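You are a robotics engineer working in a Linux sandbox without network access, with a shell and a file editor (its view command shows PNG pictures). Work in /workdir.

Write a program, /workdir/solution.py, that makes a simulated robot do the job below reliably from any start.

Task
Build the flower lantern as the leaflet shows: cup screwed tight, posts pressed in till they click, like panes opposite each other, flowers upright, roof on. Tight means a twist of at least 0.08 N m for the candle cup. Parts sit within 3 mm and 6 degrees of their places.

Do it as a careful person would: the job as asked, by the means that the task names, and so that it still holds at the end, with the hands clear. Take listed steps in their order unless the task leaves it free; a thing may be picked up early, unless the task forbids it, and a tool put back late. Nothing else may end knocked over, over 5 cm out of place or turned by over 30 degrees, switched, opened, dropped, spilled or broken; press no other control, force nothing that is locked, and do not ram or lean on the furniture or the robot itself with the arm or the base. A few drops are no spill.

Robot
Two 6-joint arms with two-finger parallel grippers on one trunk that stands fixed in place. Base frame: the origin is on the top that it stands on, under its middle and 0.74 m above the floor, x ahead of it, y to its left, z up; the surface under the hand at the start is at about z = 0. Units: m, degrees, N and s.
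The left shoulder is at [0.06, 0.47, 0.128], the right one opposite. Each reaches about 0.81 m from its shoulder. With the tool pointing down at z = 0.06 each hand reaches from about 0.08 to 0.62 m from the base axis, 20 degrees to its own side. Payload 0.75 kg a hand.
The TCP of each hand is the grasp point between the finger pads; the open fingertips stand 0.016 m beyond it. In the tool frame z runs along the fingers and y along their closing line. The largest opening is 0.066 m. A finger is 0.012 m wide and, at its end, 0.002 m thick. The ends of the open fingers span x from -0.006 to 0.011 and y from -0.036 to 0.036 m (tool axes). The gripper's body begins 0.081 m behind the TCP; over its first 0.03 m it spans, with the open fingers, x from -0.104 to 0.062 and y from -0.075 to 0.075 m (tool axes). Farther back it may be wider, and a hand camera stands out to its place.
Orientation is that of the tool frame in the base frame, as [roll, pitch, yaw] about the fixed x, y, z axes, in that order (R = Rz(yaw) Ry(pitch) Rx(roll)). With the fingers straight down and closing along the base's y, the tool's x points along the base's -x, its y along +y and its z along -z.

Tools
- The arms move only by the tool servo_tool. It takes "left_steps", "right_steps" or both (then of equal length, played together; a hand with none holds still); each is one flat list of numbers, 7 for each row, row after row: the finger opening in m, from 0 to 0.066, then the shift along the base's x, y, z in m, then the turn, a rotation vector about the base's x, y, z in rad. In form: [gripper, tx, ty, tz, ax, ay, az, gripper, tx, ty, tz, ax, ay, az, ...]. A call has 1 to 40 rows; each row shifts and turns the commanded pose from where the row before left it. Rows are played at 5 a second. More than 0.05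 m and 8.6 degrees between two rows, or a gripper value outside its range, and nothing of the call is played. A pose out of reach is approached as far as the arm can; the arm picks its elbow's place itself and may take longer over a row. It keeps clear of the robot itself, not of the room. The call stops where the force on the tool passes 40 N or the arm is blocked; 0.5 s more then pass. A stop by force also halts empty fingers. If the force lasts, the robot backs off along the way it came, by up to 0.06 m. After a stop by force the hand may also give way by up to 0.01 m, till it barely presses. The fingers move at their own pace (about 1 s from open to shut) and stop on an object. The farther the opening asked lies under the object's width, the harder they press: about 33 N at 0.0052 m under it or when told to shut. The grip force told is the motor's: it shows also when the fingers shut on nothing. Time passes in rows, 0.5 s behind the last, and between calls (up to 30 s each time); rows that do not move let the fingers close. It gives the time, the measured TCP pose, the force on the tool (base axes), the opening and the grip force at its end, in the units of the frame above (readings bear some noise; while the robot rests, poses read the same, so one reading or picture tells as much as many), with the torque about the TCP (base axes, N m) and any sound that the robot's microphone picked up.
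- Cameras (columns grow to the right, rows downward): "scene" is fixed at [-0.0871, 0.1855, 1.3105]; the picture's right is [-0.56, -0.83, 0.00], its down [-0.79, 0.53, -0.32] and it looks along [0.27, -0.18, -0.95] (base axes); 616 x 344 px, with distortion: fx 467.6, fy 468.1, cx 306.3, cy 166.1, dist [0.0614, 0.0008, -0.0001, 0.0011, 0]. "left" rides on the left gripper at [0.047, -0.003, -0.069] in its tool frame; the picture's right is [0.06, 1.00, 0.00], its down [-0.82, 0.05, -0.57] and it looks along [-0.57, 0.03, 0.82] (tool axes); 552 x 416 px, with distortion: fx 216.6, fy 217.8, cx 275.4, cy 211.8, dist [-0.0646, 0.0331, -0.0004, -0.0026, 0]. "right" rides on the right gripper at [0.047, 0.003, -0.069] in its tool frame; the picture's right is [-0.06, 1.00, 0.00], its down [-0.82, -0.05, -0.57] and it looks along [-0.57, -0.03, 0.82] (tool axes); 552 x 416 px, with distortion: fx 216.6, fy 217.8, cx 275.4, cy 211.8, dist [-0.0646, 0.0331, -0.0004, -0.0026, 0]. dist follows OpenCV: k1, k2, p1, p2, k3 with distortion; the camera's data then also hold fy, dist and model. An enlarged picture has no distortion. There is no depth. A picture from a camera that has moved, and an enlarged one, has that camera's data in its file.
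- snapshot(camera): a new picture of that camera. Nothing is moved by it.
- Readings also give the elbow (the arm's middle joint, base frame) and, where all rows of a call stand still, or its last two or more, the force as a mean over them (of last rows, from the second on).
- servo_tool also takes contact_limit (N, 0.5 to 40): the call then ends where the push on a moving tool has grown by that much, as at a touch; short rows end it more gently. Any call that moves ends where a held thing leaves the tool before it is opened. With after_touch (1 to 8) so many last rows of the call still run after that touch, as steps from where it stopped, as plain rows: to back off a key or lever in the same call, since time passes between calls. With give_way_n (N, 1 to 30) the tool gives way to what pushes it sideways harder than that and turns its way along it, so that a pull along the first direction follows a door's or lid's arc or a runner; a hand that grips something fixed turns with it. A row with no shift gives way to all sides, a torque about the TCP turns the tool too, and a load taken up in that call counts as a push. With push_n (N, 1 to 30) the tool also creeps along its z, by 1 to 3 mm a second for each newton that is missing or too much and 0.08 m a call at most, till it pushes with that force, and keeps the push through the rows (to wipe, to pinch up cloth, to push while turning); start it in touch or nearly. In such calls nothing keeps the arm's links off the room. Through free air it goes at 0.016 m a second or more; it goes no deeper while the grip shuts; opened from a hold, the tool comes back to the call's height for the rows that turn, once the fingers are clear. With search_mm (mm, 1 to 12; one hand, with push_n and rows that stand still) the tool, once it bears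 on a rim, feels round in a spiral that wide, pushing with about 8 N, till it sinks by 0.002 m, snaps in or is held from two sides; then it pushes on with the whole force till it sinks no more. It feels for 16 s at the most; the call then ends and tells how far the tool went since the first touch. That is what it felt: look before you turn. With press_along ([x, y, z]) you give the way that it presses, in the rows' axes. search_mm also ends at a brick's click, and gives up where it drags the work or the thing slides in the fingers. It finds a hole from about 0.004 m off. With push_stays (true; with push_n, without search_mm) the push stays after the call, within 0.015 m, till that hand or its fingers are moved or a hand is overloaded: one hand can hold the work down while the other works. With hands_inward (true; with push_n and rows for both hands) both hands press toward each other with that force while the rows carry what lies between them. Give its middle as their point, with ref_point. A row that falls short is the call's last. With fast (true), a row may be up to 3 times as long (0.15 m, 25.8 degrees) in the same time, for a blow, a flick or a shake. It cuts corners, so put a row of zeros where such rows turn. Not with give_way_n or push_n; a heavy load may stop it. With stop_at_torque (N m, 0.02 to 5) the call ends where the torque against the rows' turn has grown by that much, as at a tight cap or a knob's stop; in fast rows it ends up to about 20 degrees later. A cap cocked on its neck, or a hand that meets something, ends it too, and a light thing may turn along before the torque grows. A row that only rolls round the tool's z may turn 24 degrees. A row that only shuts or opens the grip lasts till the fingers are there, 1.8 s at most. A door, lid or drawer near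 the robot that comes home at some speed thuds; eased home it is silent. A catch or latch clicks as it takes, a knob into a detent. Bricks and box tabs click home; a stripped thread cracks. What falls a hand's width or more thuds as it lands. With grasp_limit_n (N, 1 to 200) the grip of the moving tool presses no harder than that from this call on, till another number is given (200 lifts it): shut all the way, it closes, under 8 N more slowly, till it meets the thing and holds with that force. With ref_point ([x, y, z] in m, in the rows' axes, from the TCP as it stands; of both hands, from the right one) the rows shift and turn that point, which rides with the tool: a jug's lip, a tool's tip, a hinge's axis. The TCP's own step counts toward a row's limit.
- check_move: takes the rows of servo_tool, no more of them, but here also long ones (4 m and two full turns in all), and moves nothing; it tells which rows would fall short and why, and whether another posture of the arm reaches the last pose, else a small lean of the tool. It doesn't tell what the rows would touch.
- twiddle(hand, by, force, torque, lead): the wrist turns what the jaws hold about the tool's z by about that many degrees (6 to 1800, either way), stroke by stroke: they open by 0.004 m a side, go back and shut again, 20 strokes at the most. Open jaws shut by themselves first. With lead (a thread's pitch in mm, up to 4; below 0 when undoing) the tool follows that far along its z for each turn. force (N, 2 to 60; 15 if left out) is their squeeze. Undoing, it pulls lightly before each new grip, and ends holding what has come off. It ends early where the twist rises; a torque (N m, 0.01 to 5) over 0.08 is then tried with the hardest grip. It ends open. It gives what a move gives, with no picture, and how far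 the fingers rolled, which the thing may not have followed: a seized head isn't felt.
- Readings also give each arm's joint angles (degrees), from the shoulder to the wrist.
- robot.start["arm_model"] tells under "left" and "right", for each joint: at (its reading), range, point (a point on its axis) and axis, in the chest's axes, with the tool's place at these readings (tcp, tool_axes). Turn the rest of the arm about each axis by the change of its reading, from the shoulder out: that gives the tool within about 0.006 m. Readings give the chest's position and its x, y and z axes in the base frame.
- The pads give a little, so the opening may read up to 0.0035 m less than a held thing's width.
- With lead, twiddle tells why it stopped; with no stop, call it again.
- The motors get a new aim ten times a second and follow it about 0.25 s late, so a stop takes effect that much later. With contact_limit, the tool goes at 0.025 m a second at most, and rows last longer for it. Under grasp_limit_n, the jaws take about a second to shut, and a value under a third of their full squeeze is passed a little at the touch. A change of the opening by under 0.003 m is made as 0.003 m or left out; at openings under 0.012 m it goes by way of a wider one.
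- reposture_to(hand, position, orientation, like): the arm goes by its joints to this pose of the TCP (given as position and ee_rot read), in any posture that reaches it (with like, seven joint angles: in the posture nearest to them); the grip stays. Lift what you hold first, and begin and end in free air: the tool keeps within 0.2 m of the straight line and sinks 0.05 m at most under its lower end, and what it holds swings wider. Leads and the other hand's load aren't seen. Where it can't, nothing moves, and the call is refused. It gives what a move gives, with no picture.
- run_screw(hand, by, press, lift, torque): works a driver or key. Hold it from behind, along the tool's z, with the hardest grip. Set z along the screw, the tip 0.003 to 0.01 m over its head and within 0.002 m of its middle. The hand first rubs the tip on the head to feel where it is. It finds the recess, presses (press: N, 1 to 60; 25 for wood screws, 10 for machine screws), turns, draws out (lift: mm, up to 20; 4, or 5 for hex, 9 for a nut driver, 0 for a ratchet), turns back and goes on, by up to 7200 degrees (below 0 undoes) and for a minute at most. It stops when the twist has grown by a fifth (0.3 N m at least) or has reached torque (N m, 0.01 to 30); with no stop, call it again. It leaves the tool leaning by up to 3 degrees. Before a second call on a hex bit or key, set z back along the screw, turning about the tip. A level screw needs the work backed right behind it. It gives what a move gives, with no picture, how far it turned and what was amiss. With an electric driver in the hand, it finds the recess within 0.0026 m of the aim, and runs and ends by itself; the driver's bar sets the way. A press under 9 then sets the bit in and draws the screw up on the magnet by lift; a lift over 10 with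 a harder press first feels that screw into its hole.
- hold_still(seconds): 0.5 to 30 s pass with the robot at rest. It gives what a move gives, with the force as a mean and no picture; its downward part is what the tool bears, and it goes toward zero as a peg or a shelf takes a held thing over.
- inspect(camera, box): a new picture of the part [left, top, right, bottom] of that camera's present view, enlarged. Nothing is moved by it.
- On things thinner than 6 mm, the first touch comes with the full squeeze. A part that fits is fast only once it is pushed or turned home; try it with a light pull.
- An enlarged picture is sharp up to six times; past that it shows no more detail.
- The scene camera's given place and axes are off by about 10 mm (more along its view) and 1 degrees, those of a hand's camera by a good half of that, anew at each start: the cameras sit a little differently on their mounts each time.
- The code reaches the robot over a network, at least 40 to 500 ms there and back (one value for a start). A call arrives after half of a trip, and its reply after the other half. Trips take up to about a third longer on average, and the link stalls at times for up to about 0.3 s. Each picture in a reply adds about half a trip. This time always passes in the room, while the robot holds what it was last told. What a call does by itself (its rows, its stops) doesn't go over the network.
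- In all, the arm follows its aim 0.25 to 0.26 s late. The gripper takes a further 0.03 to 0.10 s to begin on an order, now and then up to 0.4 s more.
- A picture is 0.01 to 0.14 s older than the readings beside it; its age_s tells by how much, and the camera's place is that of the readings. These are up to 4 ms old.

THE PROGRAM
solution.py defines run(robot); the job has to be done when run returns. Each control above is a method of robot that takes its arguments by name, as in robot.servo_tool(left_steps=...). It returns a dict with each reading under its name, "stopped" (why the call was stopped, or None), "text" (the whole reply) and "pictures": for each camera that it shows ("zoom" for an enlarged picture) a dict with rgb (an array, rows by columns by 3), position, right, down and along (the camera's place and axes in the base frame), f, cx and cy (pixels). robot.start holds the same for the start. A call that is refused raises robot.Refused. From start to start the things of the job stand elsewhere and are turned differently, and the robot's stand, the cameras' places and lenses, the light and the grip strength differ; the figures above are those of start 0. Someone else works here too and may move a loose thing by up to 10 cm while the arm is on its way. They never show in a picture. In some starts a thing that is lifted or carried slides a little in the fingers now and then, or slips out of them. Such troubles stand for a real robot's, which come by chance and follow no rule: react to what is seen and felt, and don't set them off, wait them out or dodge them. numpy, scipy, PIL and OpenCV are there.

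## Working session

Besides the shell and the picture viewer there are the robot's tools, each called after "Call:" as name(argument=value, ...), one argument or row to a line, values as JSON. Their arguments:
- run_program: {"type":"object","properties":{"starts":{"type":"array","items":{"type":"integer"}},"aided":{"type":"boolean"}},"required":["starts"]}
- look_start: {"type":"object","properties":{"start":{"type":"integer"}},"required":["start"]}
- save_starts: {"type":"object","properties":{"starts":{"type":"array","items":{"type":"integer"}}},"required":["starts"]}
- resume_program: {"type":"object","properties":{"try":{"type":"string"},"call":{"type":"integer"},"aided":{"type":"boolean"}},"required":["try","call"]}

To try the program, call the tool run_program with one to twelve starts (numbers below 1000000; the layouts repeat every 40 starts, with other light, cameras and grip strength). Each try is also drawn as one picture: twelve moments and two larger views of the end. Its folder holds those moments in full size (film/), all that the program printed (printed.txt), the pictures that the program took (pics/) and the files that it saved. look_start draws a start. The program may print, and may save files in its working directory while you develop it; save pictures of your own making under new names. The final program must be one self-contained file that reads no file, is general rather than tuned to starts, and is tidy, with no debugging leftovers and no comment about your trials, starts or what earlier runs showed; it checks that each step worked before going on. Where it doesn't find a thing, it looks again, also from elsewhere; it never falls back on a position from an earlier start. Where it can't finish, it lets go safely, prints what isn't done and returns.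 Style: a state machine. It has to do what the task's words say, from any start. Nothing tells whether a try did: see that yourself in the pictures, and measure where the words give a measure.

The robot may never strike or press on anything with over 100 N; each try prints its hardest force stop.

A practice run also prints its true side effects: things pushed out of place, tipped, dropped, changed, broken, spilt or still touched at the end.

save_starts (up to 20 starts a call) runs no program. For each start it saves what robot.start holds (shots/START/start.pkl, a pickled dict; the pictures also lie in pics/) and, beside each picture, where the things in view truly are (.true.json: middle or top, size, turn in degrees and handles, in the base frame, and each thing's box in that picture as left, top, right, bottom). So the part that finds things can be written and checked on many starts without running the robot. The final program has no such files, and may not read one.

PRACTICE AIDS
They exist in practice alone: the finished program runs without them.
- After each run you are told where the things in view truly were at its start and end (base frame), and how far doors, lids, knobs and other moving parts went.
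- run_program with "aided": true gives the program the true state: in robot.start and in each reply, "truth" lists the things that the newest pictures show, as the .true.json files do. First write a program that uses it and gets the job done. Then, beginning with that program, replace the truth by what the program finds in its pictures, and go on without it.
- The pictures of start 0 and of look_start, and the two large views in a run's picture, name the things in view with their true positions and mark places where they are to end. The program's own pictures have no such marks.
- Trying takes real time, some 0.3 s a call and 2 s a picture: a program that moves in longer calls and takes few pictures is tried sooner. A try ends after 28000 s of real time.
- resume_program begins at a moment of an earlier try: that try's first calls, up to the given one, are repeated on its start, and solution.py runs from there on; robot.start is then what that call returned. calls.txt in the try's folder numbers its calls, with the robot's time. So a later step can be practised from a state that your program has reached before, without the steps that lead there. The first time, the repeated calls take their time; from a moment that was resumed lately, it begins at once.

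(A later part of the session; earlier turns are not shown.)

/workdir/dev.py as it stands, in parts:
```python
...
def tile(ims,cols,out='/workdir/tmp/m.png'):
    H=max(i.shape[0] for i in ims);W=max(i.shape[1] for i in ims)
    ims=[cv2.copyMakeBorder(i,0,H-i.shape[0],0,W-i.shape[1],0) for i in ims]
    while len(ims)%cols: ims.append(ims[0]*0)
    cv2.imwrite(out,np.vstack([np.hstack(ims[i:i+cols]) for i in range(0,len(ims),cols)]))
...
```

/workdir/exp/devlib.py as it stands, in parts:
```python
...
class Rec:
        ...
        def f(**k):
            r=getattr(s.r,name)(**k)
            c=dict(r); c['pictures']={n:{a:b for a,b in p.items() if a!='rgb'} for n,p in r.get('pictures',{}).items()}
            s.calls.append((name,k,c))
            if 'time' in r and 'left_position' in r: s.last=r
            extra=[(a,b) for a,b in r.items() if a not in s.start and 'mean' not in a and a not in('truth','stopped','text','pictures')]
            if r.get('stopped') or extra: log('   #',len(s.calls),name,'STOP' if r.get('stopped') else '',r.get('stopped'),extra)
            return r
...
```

```bash
cd /workdir; cat >> dev.py <<'E'
def load(run):
    """start and calls of a recorded run, with the pictures put back (lazily)."""
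    d=glob.glob(f'/workdir/runs/{run}*')[0]
    start,calls=pickle.load(open(d+'/calls.pkl','rb'))
    files=iter(sorted((f for f in glob.glob(d+'/pics/*.png') if not f.split('/')[-1].startswith('000_')),key=lambda f:int(f.split('/')[-1].split('_')[0])))
    for n,k,r in calls:
        for p in r['pictures'].values(): p['file']=next(files)
    return start,calls
def pic(calls,n): return cv2.imread(next(iter(calls[n-1][2]['pictures'].values()))['file'])
E
cat > tmp/pics.py <<'E'
import sys; sys.path.insert(0,'/workdir')
from dev import *
s,c=load(sys.argv[1]); g=lambda im:((im/255.)**0.75*255).astype(np.uint8)
tile([cv2.flip(g(pic(c,int(n))),-1) for n in sys.argv[3:]],int(sys.argv[2]))
E
python tmp/pics.py 010 3 45 59 70 97 131 57
```

```text
(no output)
```

View /workdir/tmp/m.png

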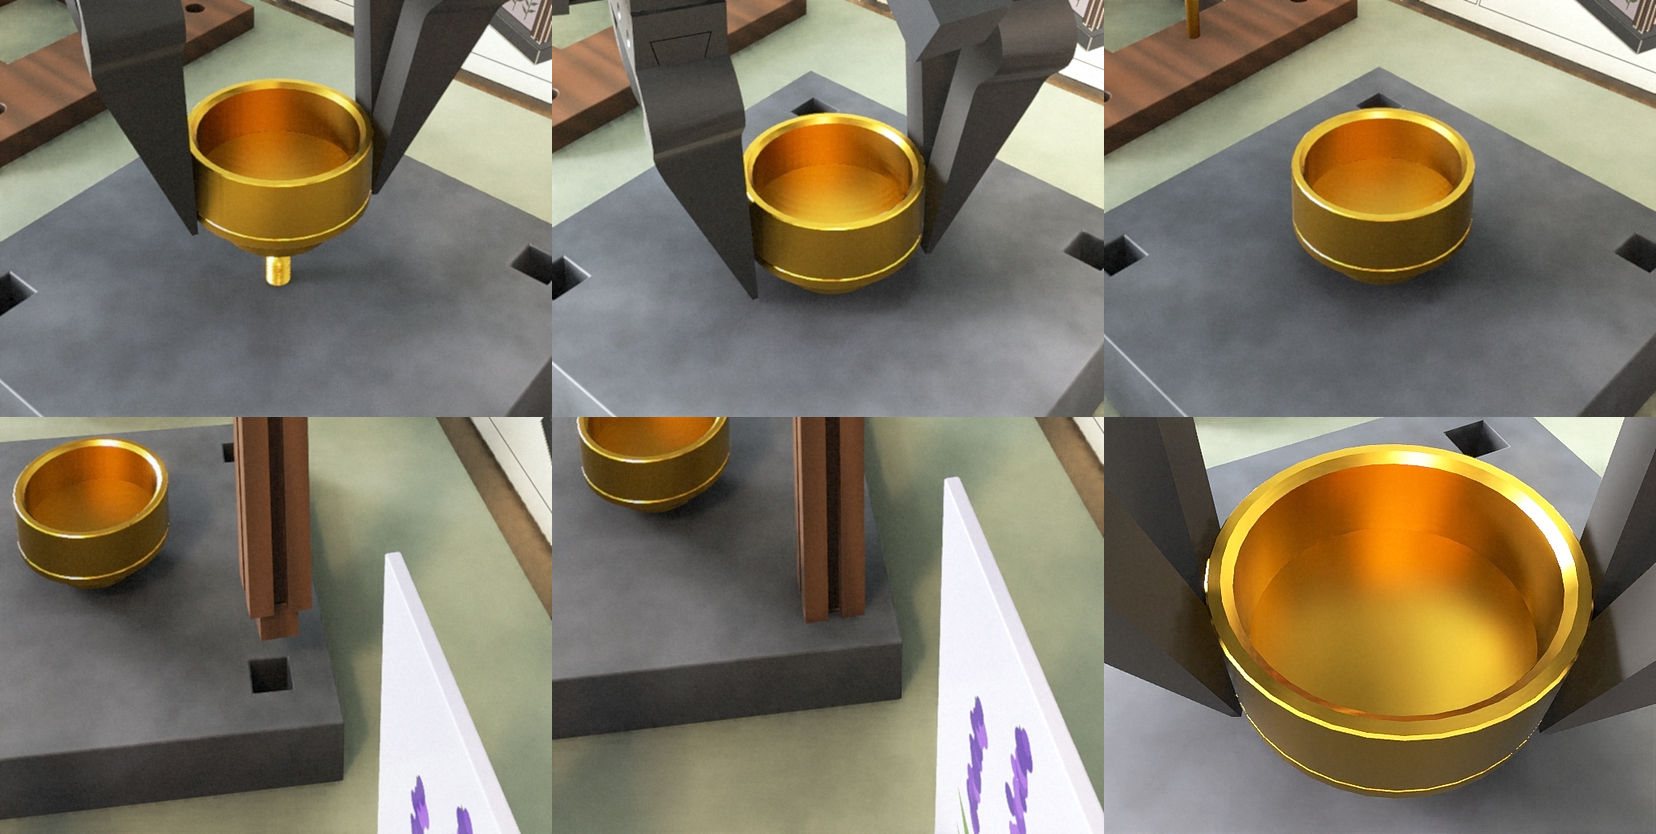

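```bash
cd /workdir && ls -la . src exp tmp runs | head -150 && wc -l src/*.py exp/*.py && cat mk.sh && cat tmp/p1.txt | tail -50
```

```text
.:
total 120
drwxr-xr-x 10 agent agent  4096 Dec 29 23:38 .
drwxr-xr-x 22 root  root   4096 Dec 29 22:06 ..
drwxr-xr-x  2 agent agent  4096 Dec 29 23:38 __pycache__
-rw-r--r--  1 agent agent  2608 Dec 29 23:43 dev.py
drwxr-xr-x  2 agent agent  4096 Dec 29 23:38 exp
-rwxr-xr-x  1 agent agent    91 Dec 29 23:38 mk.sh
drwxr-xr-x  2 agent agent  4096 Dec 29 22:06 pics
drwxr-xr-x 13 agent agent  4096 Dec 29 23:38 runs
drwxr-xr-x 42 agent agent  4096 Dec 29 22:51 shots
-rw-r--r--  1 agent agent 70695 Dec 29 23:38 solution.py
drwxr-xr-x  2 agent agent  4096 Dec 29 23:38 src
drwxr-xr-x  3 agent agent  4096 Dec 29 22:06 start0
drwxr-xr-x  2 agent agent  4096 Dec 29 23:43 tmp

exp:
total 48
drwxr-xr-x  2 agent agent 4096 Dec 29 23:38 .
drwxr-xr-x 10 agent agent 4096 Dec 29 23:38 ..
-rw-r--r--  1 agent agent 9350 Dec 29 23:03 base1.py
-rw-r--r--  1 agent agent 9341 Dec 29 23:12 base2.py
-rw-r--r--  1 agent agent 4106 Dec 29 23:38 devlib.py
-rw-r--r--  1 agent agent 2467 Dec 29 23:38 e10.py
-rw-r--r--  1 agent agent 3136 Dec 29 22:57 lib0.py

runs:
total 52
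drwxr-xr-x 13 agent agent 4096 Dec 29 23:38 .
drwxr-xr-x 10 agent agent 4096 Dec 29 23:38 ..
drwxr-xr-x  3 agent agent 4096 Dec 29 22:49 002_start1
drwxr-xr-x  4 agent agent 4096 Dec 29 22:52 004_start8
drwxr-xr-x  4 agent agent 4096 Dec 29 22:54 005_start3
drwxr-xr-x  4 agent agent 4096 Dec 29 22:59 006_start12
drwxr-xr-x  4 agent agent 4096 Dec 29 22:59 006_start25
drwxr-xr-x  4 agent agent 4096 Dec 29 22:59 006_start3
drwxr-xr-x  4 agent agent 4096 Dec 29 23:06 007_start3
drwxr-xr-x  4 agent agent 4096 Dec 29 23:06 007_start45
drwxr-xr-x  4 agent agent 4096 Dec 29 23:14 008_start25
drwxr-xr-x  4 agent agent 4096 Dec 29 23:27 009_start25
drwxr-xr-x  4 agent agent 4096 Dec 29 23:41 010_start3

src:
total 88
drwxr-xr-x  2 agent agent  4096 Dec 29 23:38 .
drwxr-xr-x 10 agent agent  4096 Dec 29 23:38 ..
-rw-r--r--  1 agent agent  3067 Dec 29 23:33 a_geometry.py
-rw-r--r--  1 agent agent  3390 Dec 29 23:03 b_kinematics.py
-rw-r--r--  1 agent agent  8580 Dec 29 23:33 c_shapes.py
-rw-r--r--  1 agent agent  5392 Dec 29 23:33 d_things.py
-rw-r--r--  1 agent agent 13420 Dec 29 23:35 e_vision.py
-rw-r--r--  1 agent agent  8124 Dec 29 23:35 f_arm.py
-rw-r--r--  1 agent agent  6099 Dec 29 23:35 g_scene.py
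-rw-r--r--  1 agent agent 11567 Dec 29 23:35 h_plan.py
-rw-r--r--  1 agent agent  4483 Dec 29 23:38 j_hands.py

tmp:
total 127864
drwxr-xr-x  2 agent agent     4096 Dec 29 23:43 .
drwxr-xr-x 10 agent agent     4096 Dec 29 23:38 ..
-rw-r--r--  1 agent agent     1660 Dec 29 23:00 a1.py
-rw-r--r--  1 agent agent      801 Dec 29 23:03 a2.py
-rw-r--r--  1 agent agent      946 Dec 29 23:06 a3.py
-rw-r--r--  1 agent agent      787 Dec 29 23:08 a4.py
-rw-r--r--  1 agent agent      419 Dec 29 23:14 a5.py
-rw-r--r--  1 agent agent     7296 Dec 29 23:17 bundle.py
-rw-r--r--  1 agent agent     1222 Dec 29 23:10 fing.py
-rw-r--r--  1 agent agent     3667 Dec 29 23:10 fing2.py
-rw-r--r--  1 agent agent     1361 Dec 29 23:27 g1.py
-rw-r--r--  1 agent agent 91685391 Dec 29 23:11 kin.pkl
-rw-r--r--  1 agent agent     2090 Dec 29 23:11 kin1.py
-rw-r--r--  1 agent agent   174938 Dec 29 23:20 kin2.pkl
-rw-r--r--  1 agent agent     1310 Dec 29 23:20 kin2.py
-rw-r--r--  1 agent agent     1665 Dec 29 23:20 kin3.py
-rw-r--r--  1 agent agent     1581 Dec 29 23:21 kin4.py
-rw-r--r--  1 agent agent     1587 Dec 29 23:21 kin5.py
-rw-r--r--  1 agent agent 22903519 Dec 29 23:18 kin8.pkl
-rw-r--r--  1 agent agent  1960713 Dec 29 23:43 m.png
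-rw-r--r--  1 agent agent      638 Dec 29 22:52 mont.py
-rw-r--r--  1 agent agent     1322 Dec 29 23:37 p1.txt
-rw-r--r--  1 agent agent     1306 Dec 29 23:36 p2.txt
-rw-r--r--  1 agent agent      211 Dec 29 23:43 pics.py
-rw-r--r--  1 agent agent     2261 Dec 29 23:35 plan1.py
-rw-r--r--  1 agent agent      880 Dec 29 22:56 s3.py
-rw-r--r--  1 agent agent  4247580 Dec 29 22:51 sc0.png
-rw-r--r--  1 agent agent  4240723 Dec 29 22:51 sc12.png
-rw-r--r--  1 agent agent  4155074 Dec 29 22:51 sc24.png
-rw-r--r--  1 agent agent  1434130 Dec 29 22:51 sc36.png
-rw-r--r--  1 agent agent     1086 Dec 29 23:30 st1.py
-rw-r--r--  1 agent agent      840 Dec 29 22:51 survey.py
-rw-r--r--  1 agent agent     1602 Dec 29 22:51 survey2.py
-rw-r--r--  1 agent agent      301 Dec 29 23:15 v1.py
  122 src/a_geometry.py
   75 src/b_kinematics.py
  166 src/c_shapes.py
  124 src/d_things.py
  254 src/e_vision.py
  192 src/f_arm.py
  136 src/g_scene.py
  223 src/h_plan.py
  104 src/j_hands.py
  248 exp/base1.py
  248 exp/base2.py
   62 exp/devlib.py
   41 exp/e10.py
   57 exp/lib0.py
 2052 total
#!/bin/bash
cd /workdir; cat src/*.py "$@" > solution.py; python -m py_compile solution.py
0 [ 0.3  -0.03] -11 l15>r0 l45 l30 l10 l10 l0 r20 r10 l30^8 r10 l20 5
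1 [0.29 0.02] -5 l0 l0 l20 l0 l0 l0 r30 r20 l30 r20 l10 1
2 [ 0.34 -0.04] 8 l0>r0 NONE l30 l20 l10 l0 r30 r10 r30^8 r10 l20 9
3 [0.31 0.  ] 0 l0 l0 l20 l10 l0 l0 r30 r10 l30^8 r10 l10 1
4 [0.35 0.04] -2 l0 NONE l20 l10 l0 l0 r40^16 r30 l30 r30^8 l10 7
5 [0.31 0.  ] 0 l0 l0 l20 l10 l0 l0 r30 r10 l30^8 r10 l10 1
6 [ 0.36 -0.1 ] -4 l15>r0 l45 r50 l40 l30 l20 r10 r10 r20 r10 r25 4
7 [ 0.36 -0.05] 0 r0 l15 l40 l30 l20 l10 r30 r10 r40 r10 l25 1
8 [0.32 0.05] 9 NONE l15 l10 l0 l0 l10 l30^16 r30 l30 r30^8 l10 4
9 [ 0.32 -0.12] 0 l0>r0 r90(7)>r30 r40 l40 l30 l20 r10 r0 r10 r0 r20 12
10 [ 0.29 -0.06] 3 NONE r0 l30 l20 l10 l0 r10 r10 r20 r0 l20 3
11 [ 0.37 -0.08] 0 l0>r0 r15 l50 l30 l30 l10 r20 r10 r30 r10 l33 4
12 [0.36 0.05] 0 l15>l0 NONE l20 l10 l0 l0 r40^24 r30^8 l30 r40 l10 8
13 [0.32 0.02] -2 l0 l15 l20 l10 l0 l0 r30^8 r20 l30 r20 l10 1
14 [0.37 0.07] 1 NONE l15 l20 l0 l0 l0 l30^16 r40 l20 r50^8 l10 3
15 [0.32 0.01] 1 l0 l0 l20 l10 l0 l0 r30^8 r20 l30^8 r20 l10 1
16 [ 0.31 -0.06] -4 NONE l75(5)>l45 l40 l20 l20 l0 r10 r10 r30^8 r10 l25 7
17 [0.36 0.05] 0 l0 l15 l20 l10 l0 l0 r40^24 r30^8 l30 r40 l10 1
18 [ 0.37 -0.03] -1 l0>r0 l15 l40 l20 l20 l0 r30^8 r10^8 r50^8 r20 l25 3
19 [ 0.32 -0.06] 0 l0>r0 r15 l40 l20 l10 l0 r20 r10 r30 r10 l25 4
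```

```bash
cd /workdir && cat src/a_geometry.py src/b_kinematics.py src/c_shapes.py src/d_things.py
```

```text
"""Builds the flower lantern with two arms, guided by the hand cameras.

Every part is found by fitting its edges to pictures.  The same fits calibrate the arms as the job
goes on.  A planner picks the hand and the grasp for each part, and a state machine works through the
leaflet's steps and checks each of them.  Lengths are in metres, poses are 4 x 4 matrices.
"""
import functools
import itertools

import cv2
import numpy as np
from scipy.spatial.distance import cdist
from scipy.spatial.transform import Rotation

MM = 1e-3
DEG = np.pi / 180
EX, EY, EZ = np.eye(3)


# ---------------------------------------------------------------- poses

def unit(v):
    v = np.asarray(v, float)
    return v / (np.linalg.norm(v, axis=-1, keepdims=True) + 1e-12)


def norm(v):
    return float(np.linalg.norm(v))


def pose(rotation=None, position=None):
    T = np.eye(4)
    if rotation is not None:
        T[:3, :3] = rotation
    if position is not None:
        T[:3, 3] = position
    return T


def shift(x=0.0, y=0.0, z=0.0):
    return pose(position=(x, y, z))


def rodrigues(vector):
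    return cv2.Rodrigues(np.array(vector, float))[0]


def rotvec(R):
    return Rotation.from_matrix(R[:3, :3]).as_rotvec()


def turn(axis, degrees):
    return pose(rodrigues(unit(axis) * degrees * DEG))


def inv(T):
    return pose(T[:3, :3].T, -T[:3, :3].T @ T[:3, 3])


def apply(T, points):
    return np.asarray(points, float) @ T[:3, :3].T + T[:3, 3]


def carry(T, balls):
    """Balls (centre and radius) moved by T."""
    return np.column_stack([apply(T, balls[:, :3]), balls[:, 3]])


def nudge(six):
    """The pose made of a shift and a rotation vector."""
    return pose(rodrigues(six[3:]), six[:3])


def as_six(T):
    return np.r_[T[:3, 3], rotvec(T)]


def moved(T, offset):
    """T shifted along the base's axes."""
    return pose(T[:3, :3], T[:3, 3] + offset)


def blend(A, B, share):
    return pose(rodrigues(rotvec(B @ inv(A)) * share) @ A[:3, :3], A[:3, 3] + (B[:3, 3] - A[:3, 3]) * share)


def apart(A, B):
    """Distance and angle (degrees) between two poses."""
    return norm(A[:3, 3] - B[:3, 3]), norm(rotvec(A[:3, :3] @ B[:3, :3].T)) / DEG


def angle(u, v):
    return float(np.arccos(np.clip(unit(u) @ unit(v), -1, 1))) / DEG


def heading(v):
    return float(np.arctan2(v[1], v[0])) / DEG


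def align(u, v):
    """The least rotation that takes direction u to direction v."""
    axis = np.cross(u, v)
    if norm(axis) < 1e-9:
        axis = np.cross(u, EX if abs(unit(u)[0]) < 0.9 else EY)
    return turn(axis, angle(u, v))


def frame(z, y):
    """The orientation with this z axis whose y axis is nearest to the given one."""
    z = unit(z)
    x = unit(np.cross(y, z))
    return np.column_stack([x, np.cross(z, x), z])


def skew(v):
    return np.array([[0, -v[2], v[1]], [v[2], 0, -v[0]], [-v[1], v[0], 0.0]])


def spread(position, degrees):
    """Covariance of a pose from its standard deviations, one for all axes or one for each."""
    return np.diag(np.r_[np.ones(3) * position, np.ones(3) * degrees * DEG] ** 2)


# ---------------------------------------------------------------- arm kinematics

def _about_y(a):
    c, s = np.cos(a), np.sin(a)
    return np.array([[c, 0, s], [0, 1, 0], [-s, 0, c]])


def _about_z(a):
    c, s = np.cos(a), np.sin(a)
    return np.array([[c, -s, 0], [s, c, 0], [0, 0, 1]])


class Kinematics:
    """One arm's six joints (radians), with the link lengths that the robot tells."""

    JOINTS = [0, 1, 3, 4, 5, 6]

    def __init__(self, start, hand):
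        model = start['arm_model'][hand]
        points, axes = np.array(model['point']), np.array(model['axis'])
        self.sense = np.sign(axes[0][2])
        self.shoulder = np.round(points[1] + start['chest position'], 3)
        self.upper = norm(points[3] - points[1])
        self.fore = norm(points[5] - points[3])
        self.hand = norm(model['tcp'] - points[5])
        link = points[3] - points[1]
        outward = np.cross(axes[1], EZ)
        self.bend = np.arctan2(link @ outward, link[2]) - model['at'][1] * DEG
        self.limits = np.array(model['range'])[self.JOINTS] * DEG

    def chain(self, q):
        """The tool's pose, and a point and the axis of every joint."""
        R1 = _about_z(self.sense * q[0])
        elbow = self.shoulder + R1 @ _about_y(q[1] + self.bend)[:, 2] * self.upper
        R3 = R1 @ _about_y(q[1] + q[2])
        wrist = elbow + R3[:, 2] * self.fore
        R4 = R3 @ _about_z(self.sense * q[3])
        R6 = R4 @ _about_y(q[4]) @ _about_z(self.sense * q[5])
        points = np.array([self.shoulder, self.shoulder, elbow, wrist, wrist, wrist])
        axes = np.array([self.sense * EZ, R1[:, 1], R1[:, 1], self.sense * R3[:, 2], R4[:, 1], self.sense * R6[:, 2]])
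        return pose(R6, wrist + R6[:, 2] * self.hand), points, axes

    def forward(self, q):
        return self.chain(q)[0]

    def jacobian(self, q):
        """Shift of the TCP and turn of the tool, in base axes, for each joint."""
        T, points, axes = self.chain(q)
        return np.vstack([np.cross(axes, T[:3, 3] - points).T, axes.T])

    def inverse(self, T):
        """Joint angles with the elbow up and the wrist bent down, or None out of reach."""
        w = T[:3, 3] - T[:3, 2] * self.hand - self.shoulder
        reach = norm(w)
        cosine = (reach ** 2 - self.upper ** 2 - self.fore ** 2) / (2 * self.upper * self.fore)
        if abs(cosine) >= 1:
            return None
        knee = np.arccos(cosine)
        lean = np.arctan2(np.hypot(w[0], w[1]), w[2]) - np.arctan2(self.fore * np.sin(knee),
                                                                   self.upper + self.fore * cosine)
        swing = np.arctan2(w[1], w[0])
        W = (_about_z(swing) @ _about_y(lean + knee)).T @ T[:3, :3]
        return np.array([self.sense * swing, lean - self.bend, knee + self.bend,
                         self.sense * np.arctan2(W[1, 2], W[0, 2]), np.arccos(np.clip(W[2, 2], -1, 1)),
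                         self.sense * np.arctan2(W[2, 1], -W[2, 0])])

    def slack(self, q):
        """How far (degrees) a posture is from the joints' ends and from the singular postures."""
        if q is None:
            return -90.0
        ends = np.minimum(q - self.limits[:, 0], self.limits[:, 1] - q).min()
        return min(ends, q[2] - self.bend - 8 * DEG, q[4] - 10 * DEG, 125 * DEG - abs(q[3]),
                   155 * DEG - q[2], 130 * DEG - abs(q[0])) / DEG


# ---------------------------------------------------------------- shapes

# How a material differs from what lies round it, in (lightness, redness, yellowness).
ANY = (0.0, 0.0, 0.0)
DARK = (-1.0, 0.0, 0.0)
SLATE = (-0.7, 0.0, -0.7)
WALNUT = (-0.35, 0.93, 0.0)
BRASS = (0.0, 0.25, 0.97)
BEECH = (0.0, 0.8, 0.6)
PAPER = (0.8, 0.0, -0.6)
FELT = (-0.3, -0.85, -0.45)


class Shape:
    """Points on the edges of a rigid thing, and the solids with which it hides other things."""

    def __init__(self):
        self.parts = []      # point, tangent, the two faces' normals, tint, crease weight, step, rank
        self.boxes = []      # centre, half sizes
        self.rods = []       # first end, second end, radius
        self.balls = np.zeros((0, 4))
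        self.outlines = []   # rods whose outline is an edge, with their tint
        self._table = None

    def _add(self, points, tangents, first, second, tint, crease, step):
        n = len(points)
        rank = np.abs(np.arange(n) - n // 2)
        self.parts.append(np.column_stack([
            points, *(np.broadcast_to(np.array(v, float), (n, 3)) for v in (tangents, first, second, tint)),
            np.full(n, crease), np.full(n, step), rank]))

    def edge(self, a, b, first, second, tint=ANY, crease=0.5):
        """A straight edge between two faces.  A negative crease weight marks the rim of a dark hole."""
        a, b = np.array(a, float), np.array(b, float)
        length = norm(b - a)
        n = max(1, int(length / MM - 0.537))
        at = (np.arange(n) - (n - 1) / 2) * MM + length / 2
        self._add(a + at[:, None] * unit(b - a), unit(b - a), first, second, tint, crease, MM)

    def ring(self, centre, axis, radius, tint=ANY, crease=0.5, hole=False):
        """The rim of a rod's end, or of a round hole, in a face that looks along the axis."""
        n = max(16, int(2 * np.pi * radius / MM))
        u = unit(np.cross(axis, EX if abs(axis[0]) < 0.9 else EY))
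        a = np.arange(n)[:, None] * 2 * np.pi / n
        out = np.cos(a) * u + np.sin(a) * np.cross(axis, u)
        self._add(centre + radius * out, np.cross(axis, out), axis, -out if hole else out, tint, crease,
                  2 * np.pi * radius / n)

    def box(self, centre, size, tint=ANY, crease=0.5, edges=True, solid=True, skip=()):
        """A box; no edges are made on the faces in skip, given as (axis, sign)."""
        centre, half = np.array(centre, float), np.array(size, float) / 2
        if solid:
            self.boxes.append((centre, half))
        for k, si, sj in itertools.product(range(3), (-1, 1), (-1, 1)) if edges else ():
            i, j = (k + 1) % 3, (k + 2) % 3
            if (i, si) not in skip and (j, sj) not in skip:
                first, second, along = si * np.eye(3)[i], sj * np.eye(3)[j], np.eye(3)[k] * half
                middle = centre + (first + second) * half
                self.edge(middle - along, middle + along, first, second, tint, crease)

    def square_hole(self, centre, size, tint=DARK, crease=-1.0):
        for inward in (EX, EY, -EX, -EY):
            middle, along = centre - inward * size / 2, np.cross(EZ, inward) * size / 2
            self.edge(middle - along, middle + along, EZ, inward, tint, crease)

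    def rod(self, a, b, radius, tint=ANY, ends=(True, True), crease=0.5, solid=True):
        a, b = np.array(a, float), np.array(b, float)
        if solid:
            self.rods.append((a, b, radius))
        self.outlines.append((a, b, radius, tint))
        for end, other, wanted in ((a, b, ends[0]), (b, a, ends[1])):
            if wanted:
                self.ring(end, unit(end - other), radius, tint, crease)

    @property
    def table(self):
        if self._table is None:
            self._table = np.vstack(self.parts) if self.parts else np.zeros((0, 18))
        return self._table

    def samples(self, eye, focal, gap):
        """The edge points that face an eye, about gap pixels apart.

        Gives points, tangents, the side on which the tint lies, tints and weights.
        """
        table = self.table
        for a, b, radius, tint in self.outlines:
            axis = unit(b - a)
            across = (eye - a) - axis * ((eye - a) @ axis)
            if norm(across) > radius * 1.05:
                cosine = radius / norm(across)
                for side in (-1, 1):
                    out = unit(across) * cosine + side * np.cross(axis, unit(across)) * np.sqrt(1 - cosine ** 2)
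                    line = Shape()
                    line.edge(a + out * radius, b + out * radius, unit(across), unit(out - unit(across)), tint)
                    table = np.vstack([table, line.parts[0]])
        ray = eye - table[:, :3]
        distance = np.linalg.norm(ray, axis=1)
        ray /= distance[:, None]
        first, second = (ray * table[:, 6:9]).sum(1) > 0, (ray * table[:, 9:12]).sum(1) > 0
        pixels = table[:, 16] * focal / distance * np.linalg.norm(np.cross(table[:, 3:6], ray), axis=1)
        stride = np.maximum(1, np.round(gap / (pixels + 1e-3)))
        hole = table[:, 15] < 0
        weight = np.where(hole, first * -table[:, 15], np.where(first & second, table[:, 15], 1.0 * (first | second)))
        keep = (weight > 0) & (table[:, 17] % stride == 0)
        inward = np.where(hole[:, None], table[:, 9:12], -np.where(first[:, None], table[:, 9:12], table[:, 6:9]))
        tint = table[:, 12:15] * (hole | (first != second))[:, None]
        return table[keep, :3], table[keep, 3:6], inward[keep], tint[keep], weight[keep]

    def hides(self, eye, points, grow=-0.3 * MM):
        """Which points lie behind this shape's solids; all in its own frame."""
        hidden = np.zeros(len(points), bool)
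        ray = points - eye
        ray = np.where(np.abs(ray) < 1e-9, 1e-9, ray)
        for centre, half in self.boxes:
            a, b = (centre - half - grow - eye) / ray, (centre + half + grow - eye) / ray
            enter, leave = np.minimum(a, b).max(1), np.maximum(a, b).min(1)
            hidden |= (enter < leave) & (enter < 1) & (leave > 0)
        for a, b, radius in self.rods:
            axis = unit(b - a)
            height, rise = (eye - a) @ axis, ray @ axis
            rise = np.where(np.abs(rise) < 1e-9, 1e-9, rise)
            off, run = (eye - a) - height * axis, ray - rise[:, None] * axis
            qa, qb = (run ** 2).sum(1) + 1e-15, run @ off
            square = qb ** 2 - qa * (off @ off - (radius + grow) ** 2)
            root = np.sqrt(np.maximum(square, 0))
            low, high = (-grow - height) / rise, (norm(b - a) + grow - height) / rise
            enter = np.maximum((-qb - root) / qa, np.minimum(low, high))
            leave = np.minimum((-qb + root) / qa, np.maximum(low, high))
            hidden |= (square > 0) & (enter < leave) & (enter < 1) & (leave > 0)
        if len(self.balls):
            centres, length = self.balls[:, :3] - eye, np.linalg.norm(ray, axis=1)[:, None]
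            along = ray @ centres.T / length
            inside = (centres ** 2).sum(1) - along ** 2 < (1.2 * self.balls[:, 3]) ** 2
            hidden |= (inside & (along > 0) & (along < length)).any(1)
        return hidden


class Obstacles:
    """The solids of some bodies, stacked to tell quickly how far a set of balls is from them."""

    def __init__(self, bodies):
        frames, halves, rounded, balls = [], [], [], [np.zeros((0, 4))]
        for body in bodies:
            for centre, half in body.shape.boxes:
                frames.append(inv(body.T @ shift(*centre)))
                halves.append(half)
                rounded.append(False)
            for a, b, radius in body.shape.rods:
                frames.append(inv(body.T @ shift(*(a + b) / 2) @ align(EZ, b - a)))
                halves.append((radius, radius, norm(b - a) / 2))
                rounded.append(True)
            balls.append(carry(body.T, body.shape.balls))
        self.frames, self.halves = np.reshape(frames, (-1, 4, 4)), np.reshape(halves, (-1, 3, 1))
        self.rounded, self.balls = np.array(rounded, bool), np.vstack(balls)

    def clearance(self, balls):
        local = np.abs(self.frames[:, :3, :3] @ balls[:, :3].T + self.frames[:, :3, 3:])
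        local[self.rounded, 0] = np.hypot(local[self.rounded, 0], local[self.rounded, 1])
        local[self.rounded, 1] = 0
        beyond = local - self.halves
        distance = np.sqrt((np.maximum(beyond, 0) ** 2).sum(1)) + np.minimum(beyond.max(1), 0)
        between = cdist(self.balls[:, :3], balls[:, :3]) - self.balls[:, 3:]
        return float((np.vstack([distance, between]) - balls[:, 3]).min())



# ---------------------------------------------------------------- the things of the job
# The board's frame lies on the table under the plinth's middle: x away from the robot, y to its left.
# A part's frame lies in the middle of its foot, with z up.

BOARD_TOP = 10.8 * MM
BOARD_HALF = np.array([140, 340]) * MM
PLINTH_TOP = 30.4 * MM
STUD_TOP = 38.6 * MM
PITCH = 48 * MM            # from the lantern's middle to a post, along x and along y
CORNERS = [(1, -1), (-1, -1), (1, 1), (-1, 1)]
RACK_PLACES = [np.array([x, 305]) * MM for x in (-85, -25, 35, 95)]
STAND_PLACES = [np.array(p) * MM for p in ((60, -155), (-60, -155), (60, -280), (-60, -280))]


def mm(*values):
    return np.array(values, float) * MM


def board_shape():
    """The felt's rim, with the rack and the stands that are fixed to it."""
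    shape = Shape()
    for out, reach, half in ((EX, 140.4, 340), (-EX, 140.4, 340), (EY, 340.3, 140), (-EY, 340.3, 140)):
        middle, along = (out * reach + EZ * 9.9) * MM, np.cross(EZ, out) * half * MM
        shape.edge(middle - along, middle + along, EZ, -out, FELT, crease=-0.4)
    shape.box(mm(0, 0, 0), mm(280, 680, 2 * 10.8 - 1), edges=False)
    shape.box(mm(5, 305, 16), mm(215, 35, 10.4), BEECH, crease=0.3)
    for x, y in STAND_PLACES:
        shape.box((x, y, 18.3 * MM), mm(23.7, 69.6, 15), BEECH, crease=0.3)
    return shape


def plinth_shape():
    shape = Shape()
    shape.box(mm(0, 0, 20.5), mm(130, 130, 19.5), SLATE)
    for x, y in CORNERS:
        shape.square_hole(np.array([x * PITCH, y * PITCH, PLINTH_TOP]), 10.2 * MM, crease=-1.5)
    shape.rod(EZ * PLINTH_TOP, mm(0, 0, 37.7), 3.05 * MM, BRASS, ends=(False, True))
    return shape


def cup_shape():
    shape = Shape()
    shape.rod(mm(0, 0, 9), mm(0, 0, 25.7), 22.75 * MM, BRASS)
    shape.rod(mm(0, 0, 0), mm(0, 0, 9), 14.1 * MM, BRASS, ends=(True, False))
    shape.ring(mm(0, 0, 25.7), EZ, 20.5 * MM, ANY, crease=-1.0, hole=True)
    return shape


def candle_shape():
    shape = Shape()
    shape.rod(mm(0, 0, 0), mm(0, 0, 52.2), 18.9 * MM, BRASS)
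    shape.ring(mm(0, 0, 54.8), EZ, 17 * MM, BRASS)
    return shape


def post_shape():
    shape = Shape()
    shape.box(mm(0, 0, 69.4), mm(16, 16, 114.8), WALNUT, skip=[(2, -1), (2, 1)])
    for out, side in itertools.product((EX, EY, -EX, -EY), (-1, 1)):
        across = np.cross(EZ, out) * side
        lip, top = (out * 8 + across * 1.7) * MM, (out * 8 + EZ * 126.8) * MM
        shape.edge(lip + mm(0, 0, 20), lip + mm(0, 0, 118), out, -across, DARK, crease=-0.7)
        shape.edge(top + across * 4.2 * MM, top + across * 7.9 * MM, EZ, out, WALNUT)
    shape.rod(mm(0, 0, 126.8), mm(0, 0, 137), 3.5 * MM, BRASS, ends=(False, True))
    shape.ring(mm(0, 0, 139), EZ, 1.75 * MM, BRASS)
    return shape


def pane_shape():
    shape = Shape()
    shape.box(mm(0, 0, 56), mm(3.05, 87.1, 112), PAPER, crease=0.1)
    return shape


def roof_shape():
    shape = Shape()
    shape.box(mm(0, 0, 4.7), mm(129.9, 129.9, 9.4), WALNUT)
    shape.square_hole(mm(0, 0, 9.4), 54 * MM, ANY)
    for x, y in CORNERS:
        shape.ring(np.array([x * PITCH, y * PITCH, 9.4 * MM]), EZ, 3.65 * MM, DARK, crease=-1.0, hole=True)
    shape.rod(mm(0, -22.1, 49.9), mm(0, 22.1, 49.9), 7.85 * MM)
    for side in (-1, 1):
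        shape.rod(mm(0, side * 40.1, 9.4), mm(0, side * 40.1, 40), 2.15 * MM, BRASS, ends=(False, False))
    return shape


def finger_points(side, gap):
    """Corners of a finger in the tool's frame: those of its blade and those of its root."""
    blade = mm((8.8, 0, 14.7), (-1.1, 0, 14.7), (8.8, 1.4, 14.7), (-1.1, 1.4, 14.7), (17, 4, -27), (17, 20, -27),
               (-30, 8, -66), (-30, 36, -66), (5, 8, -66), (5, 36, -66))
    arc = np.radians([-30, 0, 30, 60, 90, 130, 180])
    root = mm(*[(14 + 17 * np.sin(a), y, -46 + 17 * np.cos(a)) for a in arc for y in (3, 42)])
    return [(points + (0, gap / 2, 0)) * (1, side, 1) for points in (blade, root)]


def finger_shape(gap):
    """The straight parts of the fingers' outline, as the hand's own camera sees them."""
    shape = Shape()
    for side in (-1, 1):
        near, far, outer = finger_points(side, gap)[0][:3]
        for a, b, inward in ((outer, outer + mm(6.26, side * 14.33, -32), (-1, -side * 0.3, -0.6)),
                             (near, far, (0, side, -0.3)),
                             (far, far + mm(-19.82, side * 5.48, -55), (0.3, side, 0))):
            shape.edge(a, b, (0.57, 0, -0.82), unit(inward), DARK, crease=-1.0)
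    return shape



@functools.lru_cache(maxsize=None)
def hand_balls(gap):
    """The gripper as balls in the tool's frame, for an opening in whole millimetres."""
    balls = [(50, 0, -80, 15), (30, 0, -85, 9), (-10, 0, -115, 36), (-60, 0, -125, 22), (-85, 6, -120, 26),
             (-85, -6, -120, 26), (-100, 6, -115, 23), (-100, -6, -115, 23), (0, 0, -160, 38), (0, 0, -200, 44)]
    balls += [(0, y, -85, 20) for y in np.linspace(-59, 59, 7)]
    for side in (-1, 1):
        balls += [(x, side * (gap / 2 + 16), -62, 13) for x in (-7, 7)]
        for back in (1.2, 6, 12, 20, 29, 39, 50, 61):
            inner, outer = 0.1 * back, min(1.4 + 0.45 * back, 27)
            radius = (outer - inner) / 2
            balls += [(x, side * (gap / 2 + inner + radius), 14.7 - back, radius)
                      for x in np.linspace(-1.1 - 0.36 * back + radius, 8.8 + 0.33 * back - radius, 4)]
    return mm(*balls)
```

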